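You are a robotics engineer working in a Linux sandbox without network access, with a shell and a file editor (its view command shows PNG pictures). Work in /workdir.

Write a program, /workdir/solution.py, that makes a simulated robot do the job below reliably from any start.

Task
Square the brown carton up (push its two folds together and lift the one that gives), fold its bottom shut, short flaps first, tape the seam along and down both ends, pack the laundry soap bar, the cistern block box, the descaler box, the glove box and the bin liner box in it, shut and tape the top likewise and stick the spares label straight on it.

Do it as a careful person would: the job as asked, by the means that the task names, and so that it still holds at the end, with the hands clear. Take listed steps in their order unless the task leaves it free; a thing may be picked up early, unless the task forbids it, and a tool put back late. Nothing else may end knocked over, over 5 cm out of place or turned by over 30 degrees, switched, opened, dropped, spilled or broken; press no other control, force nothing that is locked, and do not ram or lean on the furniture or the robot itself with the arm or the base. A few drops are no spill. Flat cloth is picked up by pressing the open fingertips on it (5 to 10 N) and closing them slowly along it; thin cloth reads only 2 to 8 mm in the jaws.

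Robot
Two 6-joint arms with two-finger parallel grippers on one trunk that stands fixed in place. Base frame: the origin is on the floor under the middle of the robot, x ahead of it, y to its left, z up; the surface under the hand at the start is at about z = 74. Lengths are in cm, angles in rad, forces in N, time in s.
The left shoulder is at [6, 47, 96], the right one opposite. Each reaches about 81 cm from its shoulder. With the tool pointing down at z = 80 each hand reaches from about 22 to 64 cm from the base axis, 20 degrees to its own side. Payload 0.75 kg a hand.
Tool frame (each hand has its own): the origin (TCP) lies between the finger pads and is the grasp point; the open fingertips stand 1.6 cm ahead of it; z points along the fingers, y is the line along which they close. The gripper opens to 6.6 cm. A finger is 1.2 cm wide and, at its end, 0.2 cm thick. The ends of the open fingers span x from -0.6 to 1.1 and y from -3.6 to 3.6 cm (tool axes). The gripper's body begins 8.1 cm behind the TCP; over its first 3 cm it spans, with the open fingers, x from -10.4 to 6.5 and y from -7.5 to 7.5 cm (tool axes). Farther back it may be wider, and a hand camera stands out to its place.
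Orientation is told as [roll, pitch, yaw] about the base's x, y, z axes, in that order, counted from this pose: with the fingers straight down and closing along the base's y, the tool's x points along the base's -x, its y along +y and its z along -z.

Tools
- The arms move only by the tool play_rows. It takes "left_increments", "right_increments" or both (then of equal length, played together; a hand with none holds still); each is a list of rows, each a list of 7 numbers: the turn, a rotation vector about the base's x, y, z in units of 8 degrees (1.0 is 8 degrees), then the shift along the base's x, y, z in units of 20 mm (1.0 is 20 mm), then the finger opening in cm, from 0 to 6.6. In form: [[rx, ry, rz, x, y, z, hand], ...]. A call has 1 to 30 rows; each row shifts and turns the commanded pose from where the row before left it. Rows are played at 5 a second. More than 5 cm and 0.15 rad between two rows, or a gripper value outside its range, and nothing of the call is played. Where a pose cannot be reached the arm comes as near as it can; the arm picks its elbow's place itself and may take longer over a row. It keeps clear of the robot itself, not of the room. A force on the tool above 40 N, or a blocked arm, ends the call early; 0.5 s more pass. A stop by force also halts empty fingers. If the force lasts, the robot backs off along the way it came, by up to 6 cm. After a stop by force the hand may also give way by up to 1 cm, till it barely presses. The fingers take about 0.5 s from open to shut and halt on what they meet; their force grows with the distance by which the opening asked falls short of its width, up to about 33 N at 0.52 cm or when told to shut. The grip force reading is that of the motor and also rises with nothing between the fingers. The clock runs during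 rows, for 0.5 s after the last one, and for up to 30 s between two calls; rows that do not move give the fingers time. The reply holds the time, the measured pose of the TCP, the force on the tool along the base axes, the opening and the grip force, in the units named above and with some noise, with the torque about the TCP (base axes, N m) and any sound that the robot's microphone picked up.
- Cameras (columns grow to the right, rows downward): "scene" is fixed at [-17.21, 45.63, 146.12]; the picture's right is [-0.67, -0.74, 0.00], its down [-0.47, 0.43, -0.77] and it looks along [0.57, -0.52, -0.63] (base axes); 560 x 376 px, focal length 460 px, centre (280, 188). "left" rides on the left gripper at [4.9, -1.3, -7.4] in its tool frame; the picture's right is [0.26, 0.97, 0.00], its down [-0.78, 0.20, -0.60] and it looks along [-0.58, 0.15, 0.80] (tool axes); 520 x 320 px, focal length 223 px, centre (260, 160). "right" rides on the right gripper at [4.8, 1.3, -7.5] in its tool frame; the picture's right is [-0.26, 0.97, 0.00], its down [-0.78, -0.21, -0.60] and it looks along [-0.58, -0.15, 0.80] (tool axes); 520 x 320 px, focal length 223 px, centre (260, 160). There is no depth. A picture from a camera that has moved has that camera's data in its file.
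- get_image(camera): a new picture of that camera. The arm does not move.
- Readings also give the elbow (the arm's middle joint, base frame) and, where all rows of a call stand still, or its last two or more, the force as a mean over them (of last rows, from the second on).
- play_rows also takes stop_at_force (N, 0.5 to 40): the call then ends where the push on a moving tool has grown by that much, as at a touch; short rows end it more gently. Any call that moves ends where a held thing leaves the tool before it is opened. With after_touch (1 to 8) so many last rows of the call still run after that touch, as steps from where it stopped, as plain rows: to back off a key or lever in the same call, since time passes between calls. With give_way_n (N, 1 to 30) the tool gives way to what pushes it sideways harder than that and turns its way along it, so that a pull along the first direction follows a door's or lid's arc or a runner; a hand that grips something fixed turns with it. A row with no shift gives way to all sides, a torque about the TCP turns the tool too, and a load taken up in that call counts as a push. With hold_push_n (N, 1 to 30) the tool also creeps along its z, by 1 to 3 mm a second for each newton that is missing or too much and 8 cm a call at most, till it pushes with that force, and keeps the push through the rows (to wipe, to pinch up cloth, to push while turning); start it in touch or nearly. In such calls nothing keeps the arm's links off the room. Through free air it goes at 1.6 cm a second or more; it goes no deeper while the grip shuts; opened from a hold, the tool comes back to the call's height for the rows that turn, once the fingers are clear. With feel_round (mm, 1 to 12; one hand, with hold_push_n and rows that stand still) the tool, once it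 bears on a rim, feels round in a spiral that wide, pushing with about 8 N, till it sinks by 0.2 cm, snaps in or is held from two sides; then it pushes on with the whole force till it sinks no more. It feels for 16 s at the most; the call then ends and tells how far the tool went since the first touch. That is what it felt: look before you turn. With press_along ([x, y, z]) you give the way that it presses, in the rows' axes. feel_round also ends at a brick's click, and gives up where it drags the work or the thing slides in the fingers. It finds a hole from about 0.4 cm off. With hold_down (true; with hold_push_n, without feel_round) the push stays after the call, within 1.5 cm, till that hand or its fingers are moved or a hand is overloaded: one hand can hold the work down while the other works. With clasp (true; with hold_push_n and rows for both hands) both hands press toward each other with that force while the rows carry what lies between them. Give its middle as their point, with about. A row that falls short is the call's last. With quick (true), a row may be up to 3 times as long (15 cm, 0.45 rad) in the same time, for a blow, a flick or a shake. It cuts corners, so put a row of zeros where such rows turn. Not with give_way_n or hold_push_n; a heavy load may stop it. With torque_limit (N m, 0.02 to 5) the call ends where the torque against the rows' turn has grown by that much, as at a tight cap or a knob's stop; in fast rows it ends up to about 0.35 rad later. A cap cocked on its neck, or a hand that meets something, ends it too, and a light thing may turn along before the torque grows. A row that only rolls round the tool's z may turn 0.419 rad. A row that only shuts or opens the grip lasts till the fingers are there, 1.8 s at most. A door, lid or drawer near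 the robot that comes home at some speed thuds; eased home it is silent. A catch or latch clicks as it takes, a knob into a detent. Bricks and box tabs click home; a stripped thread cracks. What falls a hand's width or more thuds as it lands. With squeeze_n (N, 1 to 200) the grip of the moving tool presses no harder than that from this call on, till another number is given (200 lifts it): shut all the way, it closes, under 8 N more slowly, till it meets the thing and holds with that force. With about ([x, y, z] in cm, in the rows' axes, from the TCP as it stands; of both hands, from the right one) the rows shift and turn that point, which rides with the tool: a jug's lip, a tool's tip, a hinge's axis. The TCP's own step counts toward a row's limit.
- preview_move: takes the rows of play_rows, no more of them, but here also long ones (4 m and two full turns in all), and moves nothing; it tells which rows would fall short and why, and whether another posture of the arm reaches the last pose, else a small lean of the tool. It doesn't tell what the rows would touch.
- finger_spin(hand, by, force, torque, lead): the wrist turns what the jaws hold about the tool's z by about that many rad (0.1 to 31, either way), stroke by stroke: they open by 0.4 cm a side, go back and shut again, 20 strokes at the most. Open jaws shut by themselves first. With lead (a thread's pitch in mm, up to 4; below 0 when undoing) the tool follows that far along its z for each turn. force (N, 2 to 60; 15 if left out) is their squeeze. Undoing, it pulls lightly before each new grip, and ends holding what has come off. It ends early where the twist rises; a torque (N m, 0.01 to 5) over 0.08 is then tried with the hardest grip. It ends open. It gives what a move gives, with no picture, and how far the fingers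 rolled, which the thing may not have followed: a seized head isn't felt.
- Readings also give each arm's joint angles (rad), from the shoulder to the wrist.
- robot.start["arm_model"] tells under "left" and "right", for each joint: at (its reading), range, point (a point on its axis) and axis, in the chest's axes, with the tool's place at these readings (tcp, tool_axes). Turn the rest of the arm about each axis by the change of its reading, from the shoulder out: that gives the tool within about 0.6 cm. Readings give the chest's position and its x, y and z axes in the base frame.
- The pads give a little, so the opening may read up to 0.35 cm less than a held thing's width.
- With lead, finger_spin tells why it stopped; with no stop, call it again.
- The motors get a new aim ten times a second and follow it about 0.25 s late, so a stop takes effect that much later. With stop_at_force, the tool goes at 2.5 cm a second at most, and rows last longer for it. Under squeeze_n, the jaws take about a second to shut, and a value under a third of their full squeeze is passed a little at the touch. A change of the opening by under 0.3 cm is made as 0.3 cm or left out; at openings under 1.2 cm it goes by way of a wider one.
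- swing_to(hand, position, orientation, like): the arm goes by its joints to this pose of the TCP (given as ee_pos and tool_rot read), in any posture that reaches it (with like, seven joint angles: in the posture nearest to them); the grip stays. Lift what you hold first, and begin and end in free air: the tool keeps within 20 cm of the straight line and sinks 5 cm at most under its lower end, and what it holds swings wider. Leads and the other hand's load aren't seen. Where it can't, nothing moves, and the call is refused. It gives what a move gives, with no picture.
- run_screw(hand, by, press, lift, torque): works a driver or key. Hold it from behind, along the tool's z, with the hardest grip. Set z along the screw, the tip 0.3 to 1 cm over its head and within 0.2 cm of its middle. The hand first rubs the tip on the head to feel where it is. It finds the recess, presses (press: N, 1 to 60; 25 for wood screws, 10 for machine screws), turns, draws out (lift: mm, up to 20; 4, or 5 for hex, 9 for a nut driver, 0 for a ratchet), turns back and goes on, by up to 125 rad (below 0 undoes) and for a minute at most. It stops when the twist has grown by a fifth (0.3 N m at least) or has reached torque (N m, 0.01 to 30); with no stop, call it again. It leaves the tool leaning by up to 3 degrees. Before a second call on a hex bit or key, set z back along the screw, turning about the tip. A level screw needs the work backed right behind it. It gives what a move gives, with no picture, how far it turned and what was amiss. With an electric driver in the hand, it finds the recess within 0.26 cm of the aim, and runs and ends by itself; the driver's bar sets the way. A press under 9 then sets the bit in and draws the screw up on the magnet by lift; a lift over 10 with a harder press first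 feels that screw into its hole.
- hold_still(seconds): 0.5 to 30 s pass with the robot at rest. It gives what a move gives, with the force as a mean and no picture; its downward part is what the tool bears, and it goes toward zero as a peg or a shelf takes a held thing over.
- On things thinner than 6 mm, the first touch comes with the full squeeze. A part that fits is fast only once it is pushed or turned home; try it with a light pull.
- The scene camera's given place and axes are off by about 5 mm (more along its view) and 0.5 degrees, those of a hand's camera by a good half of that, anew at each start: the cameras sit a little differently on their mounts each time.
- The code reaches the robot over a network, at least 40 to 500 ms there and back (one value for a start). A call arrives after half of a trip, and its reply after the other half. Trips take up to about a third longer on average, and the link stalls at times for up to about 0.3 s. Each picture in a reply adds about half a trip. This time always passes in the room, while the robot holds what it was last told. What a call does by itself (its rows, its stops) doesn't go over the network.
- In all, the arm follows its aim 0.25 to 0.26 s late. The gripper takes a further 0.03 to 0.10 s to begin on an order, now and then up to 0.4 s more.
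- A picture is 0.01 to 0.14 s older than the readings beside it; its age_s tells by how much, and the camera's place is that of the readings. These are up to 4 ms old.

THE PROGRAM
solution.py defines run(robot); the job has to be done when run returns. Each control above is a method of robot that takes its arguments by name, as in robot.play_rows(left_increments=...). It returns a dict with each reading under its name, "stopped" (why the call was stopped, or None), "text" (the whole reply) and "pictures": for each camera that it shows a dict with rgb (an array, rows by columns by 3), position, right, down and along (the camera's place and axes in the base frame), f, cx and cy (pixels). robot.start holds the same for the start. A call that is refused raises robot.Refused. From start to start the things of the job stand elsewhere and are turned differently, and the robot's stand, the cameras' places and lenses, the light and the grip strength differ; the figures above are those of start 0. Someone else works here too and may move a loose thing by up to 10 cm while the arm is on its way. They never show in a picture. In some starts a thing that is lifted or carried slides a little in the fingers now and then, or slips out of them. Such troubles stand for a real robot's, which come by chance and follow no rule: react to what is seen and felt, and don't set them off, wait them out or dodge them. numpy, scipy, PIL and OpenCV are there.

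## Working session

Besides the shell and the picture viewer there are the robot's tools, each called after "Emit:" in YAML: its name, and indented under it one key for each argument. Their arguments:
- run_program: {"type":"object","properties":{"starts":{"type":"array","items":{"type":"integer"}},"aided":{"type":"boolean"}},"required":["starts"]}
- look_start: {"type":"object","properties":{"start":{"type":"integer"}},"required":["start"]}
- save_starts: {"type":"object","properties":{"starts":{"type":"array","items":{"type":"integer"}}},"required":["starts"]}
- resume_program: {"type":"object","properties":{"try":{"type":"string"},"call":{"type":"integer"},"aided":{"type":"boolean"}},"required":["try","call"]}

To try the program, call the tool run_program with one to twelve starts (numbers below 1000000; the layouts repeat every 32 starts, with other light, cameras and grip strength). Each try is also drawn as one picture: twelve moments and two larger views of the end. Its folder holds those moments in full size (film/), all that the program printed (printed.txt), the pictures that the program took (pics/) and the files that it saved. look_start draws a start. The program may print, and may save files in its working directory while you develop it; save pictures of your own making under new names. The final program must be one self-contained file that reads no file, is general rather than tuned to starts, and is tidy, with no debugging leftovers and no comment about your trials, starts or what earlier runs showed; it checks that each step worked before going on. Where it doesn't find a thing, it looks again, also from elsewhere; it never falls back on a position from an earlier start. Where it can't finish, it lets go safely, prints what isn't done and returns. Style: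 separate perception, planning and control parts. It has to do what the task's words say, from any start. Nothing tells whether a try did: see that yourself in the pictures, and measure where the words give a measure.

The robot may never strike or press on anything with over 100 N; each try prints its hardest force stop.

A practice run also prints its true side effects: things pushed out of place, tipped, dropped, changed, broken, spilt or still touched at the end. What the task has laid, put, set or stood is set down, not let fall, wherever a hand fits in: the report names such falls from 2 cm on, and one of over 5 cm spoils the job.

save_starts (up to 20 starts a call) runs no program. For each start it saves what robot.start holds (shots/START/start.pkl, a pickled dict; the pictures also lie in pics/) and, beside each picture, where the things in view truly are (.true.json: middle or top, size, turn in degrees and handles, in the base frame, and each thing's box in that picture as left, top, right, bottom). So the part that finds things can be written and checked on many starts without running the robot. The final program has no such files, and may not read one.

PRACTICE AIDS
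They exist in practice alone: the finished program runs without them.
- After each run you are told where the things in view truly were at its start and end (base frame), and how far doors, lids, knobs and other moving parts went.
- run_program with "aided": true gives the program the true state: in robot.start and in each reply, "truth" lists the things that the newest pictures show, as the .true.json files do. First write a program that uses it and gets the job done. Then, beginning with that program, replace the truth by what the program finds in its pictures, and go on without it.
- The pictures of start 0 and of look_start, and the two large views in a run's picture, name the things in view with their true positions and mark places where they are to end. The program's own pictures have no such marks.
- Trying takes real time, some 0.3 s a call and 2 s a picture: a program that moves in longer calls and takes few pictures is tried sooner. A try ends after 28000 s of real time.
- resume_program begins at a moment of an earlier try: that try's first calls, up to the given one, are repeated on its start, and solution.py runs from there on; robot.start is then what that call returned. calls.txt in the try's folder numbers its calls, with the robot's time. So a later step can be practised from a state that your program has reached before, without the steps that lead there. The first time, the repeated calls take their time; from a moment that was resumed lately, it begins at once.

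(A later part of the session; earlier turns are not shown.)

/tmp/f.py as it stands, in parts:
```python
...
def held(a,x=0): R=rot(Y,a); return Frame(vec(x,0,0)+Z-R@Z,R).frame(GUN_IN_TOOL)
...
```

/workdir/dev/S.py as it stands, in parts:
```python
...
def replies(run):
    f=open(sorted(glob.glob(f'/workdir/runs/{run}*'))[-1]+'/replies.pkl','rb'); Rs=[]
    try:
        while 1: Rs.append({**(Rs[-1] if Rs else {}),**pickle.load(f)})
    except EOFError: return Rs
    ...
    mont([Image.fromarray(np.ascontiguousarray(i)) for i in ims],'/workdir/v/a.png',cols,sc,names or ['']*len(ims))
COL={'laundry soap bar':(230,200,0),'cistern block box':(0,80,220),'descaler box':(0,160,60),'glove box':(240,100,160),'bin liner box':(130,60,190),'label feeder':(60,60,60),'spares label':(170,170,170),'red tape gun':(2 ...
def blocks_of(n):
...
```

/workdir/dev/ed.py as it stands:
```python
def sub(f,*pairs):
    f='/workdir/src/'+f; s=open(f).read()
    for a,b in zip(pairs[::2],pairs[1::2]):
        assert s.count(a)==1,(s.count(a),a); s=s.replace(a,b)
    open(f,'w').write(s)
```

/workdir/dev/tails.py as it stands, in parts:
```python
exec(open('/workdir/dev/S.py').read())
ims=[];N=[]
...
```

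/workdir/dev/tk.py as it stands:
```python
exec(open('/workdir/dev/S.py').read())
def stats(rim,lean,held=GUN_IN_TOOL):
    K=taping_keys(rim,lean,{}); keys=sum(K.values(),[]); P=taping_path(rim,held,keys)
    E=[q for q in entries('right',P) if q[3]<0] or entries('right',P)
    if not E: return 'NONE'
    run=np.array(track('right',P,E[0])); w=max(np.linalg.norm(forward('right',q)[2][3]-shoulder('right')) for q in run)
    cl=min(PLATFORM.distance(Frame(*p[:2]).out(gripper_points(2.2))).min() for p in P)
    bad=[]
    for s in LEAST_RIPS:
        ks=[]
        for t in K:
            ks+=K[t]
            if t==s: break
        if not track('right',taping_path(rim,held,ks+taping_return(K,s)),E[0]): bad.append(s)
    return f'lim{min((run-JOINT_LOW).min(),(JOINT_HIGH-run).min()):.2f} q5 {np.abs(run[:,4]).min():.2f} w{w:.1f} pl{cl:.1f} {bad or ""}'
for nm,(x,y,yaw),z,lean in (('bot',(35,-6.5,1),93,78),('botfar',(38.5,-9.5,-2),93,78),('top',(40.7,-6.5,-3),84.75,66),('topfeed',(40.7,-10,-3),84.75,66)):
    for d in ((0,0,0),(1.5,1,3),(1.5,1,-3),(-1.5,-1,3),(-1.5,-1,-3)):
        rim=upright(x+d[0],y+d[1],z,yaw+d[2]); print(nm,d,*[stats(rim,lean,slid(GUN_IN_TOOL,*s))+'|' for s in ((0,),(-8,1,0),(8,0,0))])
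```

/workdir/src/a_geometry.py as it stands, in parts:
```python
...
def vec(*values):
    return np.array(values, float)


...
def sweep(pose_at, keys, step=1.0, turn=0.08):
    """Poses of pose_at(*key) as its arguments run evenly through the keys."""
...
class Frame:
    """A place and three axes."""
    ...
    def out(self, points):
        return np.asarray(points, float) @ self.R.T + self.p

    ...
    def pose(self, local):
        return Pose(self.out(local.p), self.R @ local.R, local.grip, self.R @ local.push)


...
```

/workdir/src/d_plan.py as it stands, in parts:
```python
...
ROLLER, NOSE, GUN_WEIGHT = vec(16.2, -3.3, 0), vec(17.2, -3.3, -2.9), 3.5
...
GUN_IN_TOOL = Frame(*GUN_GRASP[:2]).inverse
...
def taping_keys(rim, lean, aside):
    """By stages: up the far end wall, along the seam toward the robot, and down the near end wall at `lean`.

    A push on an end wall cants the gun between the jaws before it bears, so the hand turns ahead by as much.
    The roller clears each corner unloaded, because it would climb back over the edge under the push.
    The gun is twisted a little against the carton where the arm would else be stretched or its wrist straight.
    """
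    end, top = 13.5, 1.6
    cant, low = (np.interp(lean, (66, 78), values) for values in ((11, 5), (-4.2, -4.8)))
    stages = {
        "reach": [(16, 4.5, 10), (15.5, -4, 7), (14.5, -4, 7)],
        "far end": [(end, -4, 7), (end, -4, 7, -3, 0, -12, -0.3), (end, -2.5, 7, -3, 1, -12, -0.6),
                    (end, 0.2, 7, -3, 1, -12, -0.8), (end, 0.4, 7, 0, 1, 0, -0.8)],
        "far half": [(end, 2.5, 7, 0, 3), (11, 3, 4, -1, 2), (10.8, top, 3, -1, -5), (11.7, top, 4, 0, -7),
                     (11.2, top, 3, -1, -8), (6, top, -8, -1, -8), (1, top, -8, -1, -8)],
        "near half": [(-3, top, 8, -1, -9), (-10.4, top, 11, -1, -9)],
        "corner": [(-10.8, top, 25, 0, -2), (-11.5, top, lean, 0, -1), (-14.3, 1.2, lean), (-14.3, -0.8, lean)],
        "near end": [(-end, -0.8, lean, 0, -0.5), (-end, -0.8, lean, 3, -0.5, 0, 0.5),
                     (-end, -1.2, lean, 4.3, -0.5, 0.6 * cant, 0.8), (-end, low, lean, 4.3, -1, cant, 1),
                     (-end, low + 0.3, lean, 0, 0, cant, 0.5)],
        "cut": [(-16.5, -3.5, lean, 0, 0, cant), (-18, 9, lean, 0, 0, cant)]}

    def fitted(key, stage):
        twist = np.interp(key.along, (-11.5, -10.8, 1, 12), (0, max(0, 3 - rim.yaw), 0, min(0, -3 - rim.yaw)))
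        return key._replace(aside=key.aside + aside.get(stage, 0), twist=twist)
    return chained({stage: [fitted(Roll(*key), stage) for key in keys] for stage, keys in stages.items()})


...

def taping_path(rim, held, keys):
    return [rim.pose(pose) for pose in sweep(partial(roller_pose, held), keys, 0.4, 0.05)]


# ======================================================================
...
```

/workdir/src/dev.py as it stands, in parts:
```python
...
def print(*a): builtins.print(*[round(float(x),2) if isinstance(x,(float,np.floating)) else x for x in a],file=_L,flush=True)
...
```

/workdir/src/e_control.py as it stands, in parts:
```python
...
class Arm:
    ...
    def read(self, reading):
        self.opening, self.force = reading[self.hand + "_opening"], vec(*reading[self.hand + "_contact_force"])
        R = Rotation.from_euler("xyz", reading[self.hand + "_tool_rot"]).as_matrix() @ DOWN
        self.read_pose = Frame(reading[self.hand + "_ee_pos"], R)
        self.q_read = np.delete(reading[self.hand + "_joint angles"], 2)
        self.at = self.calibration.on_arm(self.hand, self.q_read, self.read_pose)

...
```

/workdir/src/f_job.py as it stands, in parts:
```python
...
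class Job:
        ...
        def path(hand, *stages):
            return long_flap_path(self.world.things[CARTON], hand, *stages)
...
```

```bash
cd /workdir; export OMP_NUM_THREADS=1; PYTHONPATH=dev python3 - <<'E'
from ed import sub
sub('d_plan.py','''def taping_path(rim, held, keys):
    return [rim.pose(pose) for pose in sweep(partial(roller_pose, held), keys, 0.4, 0.05)]''',
'''def taping_path(rim, held, keys):
    """A gun that has swivelled between the pads is left to hang as it does: the hand only shifts to make up for it."""
    upright_held = Frame(held.out(ROLLER) - GUN_IN_TOOL.R @ ROLLER, GUN_IN_TOOL.R)
    return [rim.pose(pose) for pose in sweep(partial(roller_pose, upright_held), keys, 0.4, 0.05)]''',
'''        twist = np.interp(key.along, (-11.5, -10.8, 1, 12), (0, max(0, 3 - rim.yaw), 0, min(0, -3 - rim.yaw)))''',
'''        twist = np.interp(key.along, (-10.8, 1, 12), (6, 0, min(0, -3 - rim.yaw)))''',
'''        "near end": [(-end, -0.8, lean, 0, -0.5), (-end, -0.8, lean, 3, -0.5, 0, 0.5),
                     (-end, -1.2, lean, 4.3, -0.5, 0.6 * cant, 0.8), (-end, low, lean, 4.3, -1, cant, 1),
                     (-end, low + 0.3, lean, 0, 0, cant, 0.5)],''',
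'''        "near end": [(-end, -0.4, lean, 0, -0.5), (-end, -0.4, lean, 3, -0.5, 0, 0.3),
                     (-end, -0.9, lean, 4.3, -0.5, 0.6 * cant, 0.5), (-end, low, lean, 4.3, -1, cant, 0.7),
                     (-end, low + 0.3, lean, 0, 0, cant, 0.3)],''',
'(-14.3, -0.8, lean)]','(-14.3, -0.4, lean)]',
'''    The gun is twisted a little against the carton where the arm would else be stretched or its wrist straight.
''','''    The gun is twisted a little against the carton: at the far end so that the arm is not stretched, and at the
    near end so that the wall's push goes through the pads and does not swivel it.
''')
E
python3 dev/tk.py | cut -c1-200 | head -30; dev/all 138_start60 547 16 18
```

```text
bot (0, 0, 0) lim0.32 q5 0.34 w54.5 pl4.8 | lim0.25 q5 0.30 w53.9 pl5.0 | lim0.41 q5 0.34 w55.5 pl4.7 |
bot (1.5, 1, 3) lim0.28 q5 0.45 w56.4 pl4.8 | lim0.21 q5 0.43 w55.8 pl5.0 | lim0.37 q5 0.44 w57.5 pl4.7 |
bot (1.5, 1, -3) lim0.41 q5 0.32 w55.8 pl4.8 | lim0.34 q5 0.29 w55.1 pl5.0 | lim0.50 q5 0.32 w56.8 pl4.7 |
bot (-1.5, -1, 3) lim0.23 q5 0.36 w53.2 pl4.8 | lim0.16 q5 0.31 w52.6 pl5.0 | lim0.32 q5 0.36 w54.3 pl4.7 |
bot (-1.5, -1, -3) lim0.37 q5 0.25 w52.6 pl4.8 | lim0.31 q5 0.20 w52.0 pl5.0 | lim0.45 q5 0.26 w53.6 pl4.7 |
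botfar (0, 0, 0) lim0.27 q5 0.39 w56.0 pl4.8 | lim0.19 q5 0.35 w55.5 pl5.0 | lim0.35 q5 0.38 w56.8 pl4.7 |
botfar (1.5, 1, 3) lim0.23 q5 0.50 w57.8 pl4.8 | lim0.16 q5 0.48 w57.3 pl5.0 | lim0.32 q5 0.49 w58.7 pl4.7 |
botfar (1.5, 1, -3) lim0.36 q5 0.36 w56.7 pl4.8 | lim0.29 q5 0.33 w56.2 pl5.0 | lim0.45 q5 0.35 w57.6 pl4.7 |
botfar (-1.5, -1, 3) lim0.17 q5 0.41 w54.7 pl4.8 | lim0.10 q5 0.36 w54.2 pl5.0 | lim0.26 q5 0.41 w55.5 pl4.7 |
botfar (-1.5, -1, -3) lim0.31 q5 0.28 w53.6 pl4.8 | lim0.24 q5 0.23 w53.1 pl5.0 | lim0.39 q5 0.29 w54.4 pl4.7 |
top (0, 0, 0) lim0.39 q5 0.64 w55.7 pl0.8 | lim0.31 q5 0.64 w55.0 pl1.2 | lim0.35 q5 0.62 w56.7 pl0.7 |
top (1.5, 1, 3) lim0.31 q5 0.65 w57.8 pl0.8 | lim0.28 q5 0.63 w57.0 pl1.2 | lim0.25 q5 0.66 w58.8 pl0.7 |
top (1.5, 1, -3) lim0.38 q5 0.59 w56.2 pl0.8 | lim0.41 q5 0.59 w55.4 pl1.2 | lim0.32 q5 0.57 w57.4 pl0.7 |
top (-1.5, -1, 3) lim0.29 q5 0.68 w54.4 pl0.8 | lim0.21 q5 0.66 w53.6 pl1.2 | lim0.38 q5 0.66 w55.4 pl0.7 |
top (-1.5, -1, -3) lim0.41 q5 0.57 w52.9 pl0.8 | lim0.33 q5 0.56 w52.1 pl1.2 | lim0.46 q5 0.56 w54.0 pl0.7 |
topfeed (0, 0, 0) lim0.27 q5 0.68 w54.5 pl0.8 | lim0.19 q5 0.67 w53.9 pl1.2 | lim0.35 q5 0.67 w55.4 pl0.7 |
topfeed (1.5, 1, 3) lim0.24 q5 0.63 w56.5 pl0.8 | lim0.16 q5 0.59 w55.8 pl1.2 | lim0.32 q5 0.65 w57.4 pl0.7 |
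topfeed (1.5, 1, -3) lim0.36 q5 0.64 w55.0 pl0.8 | lim0.28 q5 0.64 w54.3 pl1.2 | lim0.38 q5 0.62 w56.0 pl0.7 |
topfeed (-1.5, -1, 3) lim0.17 q5 0.66 w53.1 pl0.8 | lim0.09 q5 0.64 w52.5 pl1.2 | lim0.26 q5 0.68 w54.0 pl0.7 |
topfeed (-1.5, -1, -3) lim0.29 q5 0.61 w51.7 pl0.8 | lim0.21 q5 0.59 w51.0 pl1.2 | lim0.37 q5 0.60 w52.6 pl0.7 |
```

Emit:
resume_program:
  try: "138_start60"
  call: 547
  aided: true

```text
start 60: the program ran to its end; ended at 1829 s after 107 calls; force stops 0; side effects: none; picture: runs/144_start60/film.png
truly, at the start (base frame, cm): laundry soap bar middle [34.3, 13.4, 75.7], turned -2.0 degrees; brown carton inside top [33.8, -12.5, 82.8], turned -90.0 degrees; cistern block box middle [44.1, 25.2, 75.5], turned -36.0 degrees; descaler box middle [27.1, 31.1, 75.8], turned -104.0 degrees; glove box middle [30.0, -47.8, 75.9], turned 1.0 degrees; bin liner box middle [45.0, -47.8, 76.0], turned -2.0 degrees; spares label middle [47.0, 13.0, 81.5], turned -90.0 degrees; brown carton back wall middle [38.5, -29.5, 75.2], turned to 178.0 degrees (shut 90.0, open 0.0); brown carton right wall middle [38.5, -33.0, 74.5], turned to 2.0 degrees (shut 90.0, open 0.0); brown carton back top flap middle [48.1, -29.5, 75.2], turned to 0.0 degrees (shut 90.0, open 0.0); brown carton right top flap middle [47.7, -33.0, 74.5], turned to -0.0 degrees (shut 90.0, open 0.0); brown carton back bottom flap middle [28.9, -29.5, 75.2], turned to 0.0 degrees (shut 90.0, open 0.0); brown carton right bottom flap middle [29.3, -33.0, 74.5], turned to -0.0 degrees (shut 90.0, open 0.0); brown carton left bottom flap middle [29.3, -9.0, 74.9], turned to 0.0 degrees (shut 90.0, open 0.0); brown carton left wall middle [38.5, -9.0, 74.9], turned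 to 2.0 degrees (shut 90.0, open 0.0); brown carton front bottom flap middle [28.9, -12.5, 74.2], turned to 0.0 degrees (shut 90.0, open 0.0)
truly, at the end (base frame, cm): brown carton middle [40.0, 2.3, 79.5], turned -2.0 degrees; spares label middle [47.0, 13.0, 81.5], turned -90.0 degrees; brown carton left wall middle [27.9, -6.0, 79.5], turned to 87.8 degrees (shut 90.0, open 0.0); brown carton left top flap middle [32.2, -6.0, 84.4], turned to 89.9 degrees (shut 90.0, open 0.0); brown carton back top flap middle [40.2, -10.8, 84.8], turned to 90.1 degrees (shut 90.0, open 0.0); brown carton back wall middle [40.0, -15.1, 79.5], turned to 92.2 degrees (shut 90.0, open 0.0); brown carton front top flap middle [39.9, -2.0, 84.8], turned to 89.9 degrees (shut 90.0, open 0.0); label feeder middle [49.6, 13.0, 77.7], turned -90.0 degrees
truly, parts that move: brown carton back wall turns from 90 (shut) to 0 (open) degrees: 178 at the start, 92.2 to 178 on the way, 92.2 at the end; brown carton right wall turns from 90 (shut) to 0 (open) degrees: 2 at the start, 2 to 87.8 on the way, 87.8 at the end; brown carton back top flap turns from 90 (shut) to 0 (open) degrees: 0 at the start, 0 to 90.3 on the way, 90.1 at the end; brown carton right top flap turns from 90 (shut) to 0 (open) degrees: -0 at the start, -0 to 98.5 on the way, 89.9 at the end; brown carton back bottom flap turns from 90 (shut) to 0 (open) degrees: 0 at the start, 0 to 0 on the way, 0 at the end; brown carton right bottom flap turns from 90 (shut) to 0 (open) degrees: -0 at the start, -0 to -0 on the way, -0 at the end; brown carton left bottom flap turns from 90 (shut) to 0 (open) degrees: 0 at the start, 0 to 0 on the way, 0 at the end; brown carton left wall turns from 90 (shut) to 0 (open) degrees: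 2 at the start, 2 to 87.8 on the way, 87.8 at the end
```

```bash
cd /workdir; dev/l
```

```text
/workdir/runs/144_start60 654 1828.7 s get_image
547 STEP 16
547 shut_and_tape top 66
547 shut_long_flaps
   c 565 3 (40.5 -6.0 -1) sh1 [90 90  1 86] e[ 0.5  0.4 -0. ] y-2.0 B ft86 lt90 rt89 lw88
   c 581 3 (40.4 -6.0 -1) sh1 [90 90 90 89] e[ 0.4  0.4 -0. ] y-2.0 B bt90 ft88 lt90 rt90 lw88
581 tape_seam 66
581 take_gun
581 settle_gun
   r 605 14.5 0  [14.5  0.1 -3.9] [14.4  0.3 -4.1] 0.1
   r 606 13.5 2  [13.6 -0.6  1.2] [13.6  0.1  0.5] 0.8
   r 610 1 4  [0.7 0.1 1.5] [0.5 0.6 1.5] 0.3
   r 613 -10.4 6  [-11.   -0.2   1.5] [-11.3   0.9   1.5] 0.4
   r 617 -14.3 0  [-14.3   0.1  -0.2] [-14.3   0.5  -0.5] 0.1
   r 620 -13.5 1 snap [-11.6   0.2  -1. ] [-13.7   0.1  -4.7] 0.3
   r 622 -18 -1 snap [-16.2  -0.4  12. ] [-18.3  -0.3   8.2] 0.3
626 STEP 17
626 lay_gun
   h 634 (([1.1, 0. , 0.5]), -9)
   c 648 5 (40.5 -6.0 -1) sh3 [90 90 89 89] e[ 0.5  0.4 -0. ] y-2.0 B bt90 ft90 lt90 rt90 lw88
DONE
```

```bash
cd /workdir; export OMP_NUM_THREADS=1; cat dev/tails.py; python3 dev/tails.py 144; sed -n '/^def end_poses/,/^def watch/p' src/d_plan.py; python3 - <<'E'
exec(open('/workdir/dev/S.py').read())
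R=replies('144'); print([R[n-547].get('heard') for n in (606,610,613,620)])
E
```

```text
exec(open('/workdir/dev/S.py').read())
ims=[];N=[]
for d in sum((sorted(glob.glob(f'runs/{a}*')) for a in sys.argv[1:]),[]):
    run=d[5:]; R=replies(run); L=open(d+'/log.txt').read().split('\n')
    for n,k,(V,c,*_),T in fits(run,'tails'):
        rs=[l.split() for l in L if l.startswith('   r') and int(l.split()[1])<n][-6:]; row=[]
        for end in (1,-1):
            v=max(V,key=lambda v:end*v.p[0]) if V else None
            row.append(rectify(v,c.rim.out((end*12.35,-5*end,1.2)),end*c.R[:,1],-Z,10,11,10) if v and end*c.into(v.p)[0]>13 else np.zeros((110,100,3),np.uint8))
        ims.append(np.hstack(row)); N.append(f"{d.split('start')[1]} {' '.join(r[3] for r in rs[:5])} g{np.percentile([r['right_grip_force'] for r in R if r['right_grip_force']>18],50):.0f}")
show(ims,min(6,len(ims)),1.2,N)
def end_poses(rim, end):
    """Poses from which the right hand's camera sees the near (-1) or far (1) end wall."""
    eyes = (((21, -12, 9), -120), ((21, -17, 9), -80)) if end > 0 else (((-24, -12, 8), 0), ((-22, -8, 11), 0))
    return [gaze("right", rim.out(eye), rim.out((end * HALF_LENGTH, 0, -5)), spin) for eye, spin in eyes]


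def watch_poses(hand, target):
['rip, rip', 'rip, rip, rip', 'rip, rip, rip, rip', 'rip, snap, rip']
```

View /workdir/v/a.png

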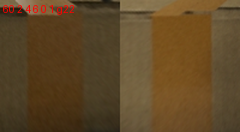

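```bash
cd /workdir; export OMP_NUM_THREADS=1; cat > dev/slips.py <<'E'
exec(open('/workdir/dev/S.py').read())
import re
for d in sorted(glob.glob('runs/1[0-9][0-9]_*')):
    if int(d[5:8])<int(sys.argv[1]) or not os.path.exists(d+'/log.txt'): continue
    L=open(d+'/log.txt').read()
    if not L.strip(): continue
    try: off=int(L.split()[0])
    except: continue
    ms=list(re.finditer(r'! (\d+) .*(left the tool|leaves the tool|no longer|slipped|held thing)',L))
    if not ms: continue
    R=replies(d[5:])
    for m in ms:
        n=int(m[1]); prev=re.findall(r'^\d+ ([a-z_]+.*)$',L[:m.start()],re.M)[-1]
        h='left' if '(left' in m[0] else 'right'
        g=[t for r in R[n-off:n-off+25] for t in r.get('truth') or [] if t['name']=='red tape gun']
        print(d[5:],n,prev,h[0],'t',R[n-off]['clock'],vec(*R[n-off-1][h+'_ee_pos']).round(),vec(*R[n-off][h+'_ee_pos']).round(),(g[-1]['centre'],g[-1]['tilt']) if g and 'gun' in prev or 'tape' in prev else '')
E
python3 dev/slips.py 118 | cut -c1-170; grep -n "PLATFORM" src/b_things.py src/a_geometry.py | head -3
```

```text
123_start58 627 lay_gun r t 1605.5 [ 52. -44. 103.] [ 31. -61. 114.] ([24.0, -67.6, 76.9], 0)
127_start37 75 park bin lin r t 203.0 [ 50. -24.  78.] [ 50. -24.  85.] 
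127_start37 402 pack cistern l t 1041.3 [34. 45. 84.] [44. 22. 98.] 
127_start41 314 lay_gun r t 814.3 [ 34. -65.  98.] [ 35. -65.  94.] ([21.3, -62.1, 76.7], 174)
134_start46 65 park laundry l t 191.5 [40. 17. 77.] [40. 17. 83.] 
134_start52 586 settle_gun r t 1574.0 [ 51. -44. 103.] [ 51. -34. 106.] ([53.8, -23.6, 80.5], 90)
134_start54 67 park laundry l t 217.1 [36. 25. 77.] [37. 25. 84.] 
138_start48 79 park glove b r t 211.3 [ 42. -48.  78.] [ 42. -48.  84.] 
138_start48 462 park descale l t 1156.8 [36. 14. 77.] [36. 14. 84.] 
138_start52 380 pack cistern l t 1032.7 [27. 38. 77.] [27. 38. 84.] 
138_start57 65 park laundry l t 178.5 [30. 11. 77.] [30. 11. 84.] 
138_start57 337 lay_gun r t 878.6 [ 52. -44. 103.] [ 37. -61. 110.] 
138_start57 567 pack bin lin r t 1417.6 [ 54. -37.  78.] [ 54. -38.  84.] 
src/b_things.py:8:PLATFORM = span((-30, -65, 76.8), (17.7, 65, 83))
src/b_things.py:305:        return [PLATFORM] + [block for name in self.things if name not in ignore for block in self.bulk(name)]
```

```bash
cd /workdir; export OMP_NUM_THREADS=1; grep -B7 -A6 "! 337" runs/138_start57/log.txt | cut -c1-260; python3 - <<'E'
exec(open('/workdir/dev/S.py').read())
for run,n in (('138_start57',337),('123_start58',627),('134_start52',586),('127_start41',314)):
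    R=replies(run); print(run,[(R[k]['right_opening'],round(R[k]['right_grip_force'])) for k in range(n-5,n+1)],[r.get('heard') for r in R[n:n+1]])
    print([l[:150] for l in R[n]['text'].split('\n') if 'stopped' in l])
E
```

```text
   r 319 1 5  [0.6 0.5 2.2] [0.  1.6 1.7] 0.6
   r 322 -10.4 5  [-10.9   1.2   2.1] [-11.4   1.4   1.5] 0.9
   r 325 -14.3 0  [-14.3   1.4   0.7] [-14.3   1.3   0.3] 1.3
   r 326 -13.5 1  [-13.2   1.7  -3.6] [-13.7   0.4  -5.2] 0.4
   r 328 -18 -1 snap [-17.4   1.   10. ] [-18.   -0.4   8.4] 0.3
333 STEP 6
333 lay_gun
  ! 337 ['heard: thud, thud', 'stopped in row 15 (right hand): the held thing left the tool; the commanded pose is now the measured one']
Trying again: the tape gun has slipped out of the fingers.
  ! 338 ['heard: thud']
   c 353 5 (34.0 -5.5 4) sh-1 [90 90 87 89] e[ 0.2 -0.  -0.2] y-176.0 bb90 fb90 lb90 rb90 lw88
   c 362 5 (34.0 -5.6 4) sh-2 [90 90 86 87] e[ 0.2 -0.1 -0.2] y-176.0 bb90 fb90 lb90 rb90 lw88
368 STEP 7
   c 393 5 (41.2 -5.3 4) sh1 [0 0 0 3] e[0.4 0.2 0.1] y-86.0 bb90 fb90 lb90 rb90 lw88
138_start57 [(2.26, 30), (2.26, 30), (2.26, 30), (2.2, 29), (2.2, 30), (0.0, 22)] ['thud, thud']
['stopped in row 15 (right hand): the held thing left the tool; the commanded pose is now the measured one']
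123_start58 [(2.36, 24), (2.36, 24), (2.24, 23), (2.2, 24), (2.2, 24), (0.0, 19)] ['thud']
['stopped in row 24 (right hand): the held thing left the tool; the commanded pose is now the measured one']
134_start52 [(2.2, 26), (2.2, 26), (2.2, 27), (2.2, 26), (2.2, 26), (0.0, 19)] ['snap']
['stopped (right hand): the held thing left the tool; the commanded pose is now the measured one']
127_start41 [(2.18, 33), (2.18, 32), (2.18, 33), (2.18, 33), (2.18, 33), (0.0, 26)] ['snap']
['stopped in row 4 (right hand): the held thing left the tool; the commanded pose is now the measured one']
```

```bash
cd /workdir; PYTHONPATH=dev python3 - <<'E'
from ed import sub
sub('d_plan.py','(6, 0, min(0, -3 - rim.yaw))','(5.5, 0, min(0, -3 - rim.yaw))')
E
dev/all; cat dev/s
```

```text
#!/usr/bin/env python3
"""s RUN [n] : notable lines and the tail of each start's log"""
import sys,glob,re
n=int(sys.argv[2]) if len(sys.argv)>2 else 3
for d in sorted(glob.glob(f'/workdir/runs/{sys.argv[1]}*'),key=lambda d:int(d.split('start')[1])):
    L=open(d+'/log.txt').read().split('\n')[:-1]; print('==',d.split('/')[-1],' '.join(open(d+'/calls.txt').readlines()[-1].split()[:2])); step=''
    for i,l in enumerate(L):
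        if 'STEP' in l: step=l.replace(' STEP ','/S')
        big=(m:=re.search(r' e\[(.*?)\]',l)) and max(abs(float(x)) for x in m[1].split())>1.0
        if l.startswith(('  !','Try','EXC','   g','   f','   h','   none')) or 'none' in l or big or (i>=len(L)-n and L[-1]!='DONE') or l=='DONE':
            l=re.sub(r'the force on the tool |; the commanded pose.*?(?=["\')]+[\].)])| \(the readings are from after the stop\)|np.float64|array|\(.g., \d+\), |\(.run., \d+\), |\(.attempt., \d+\), ','',l).replace('bb90 fb90 lb90 rb90','B')
            print(step,l.strip()[:230]); step=''
```

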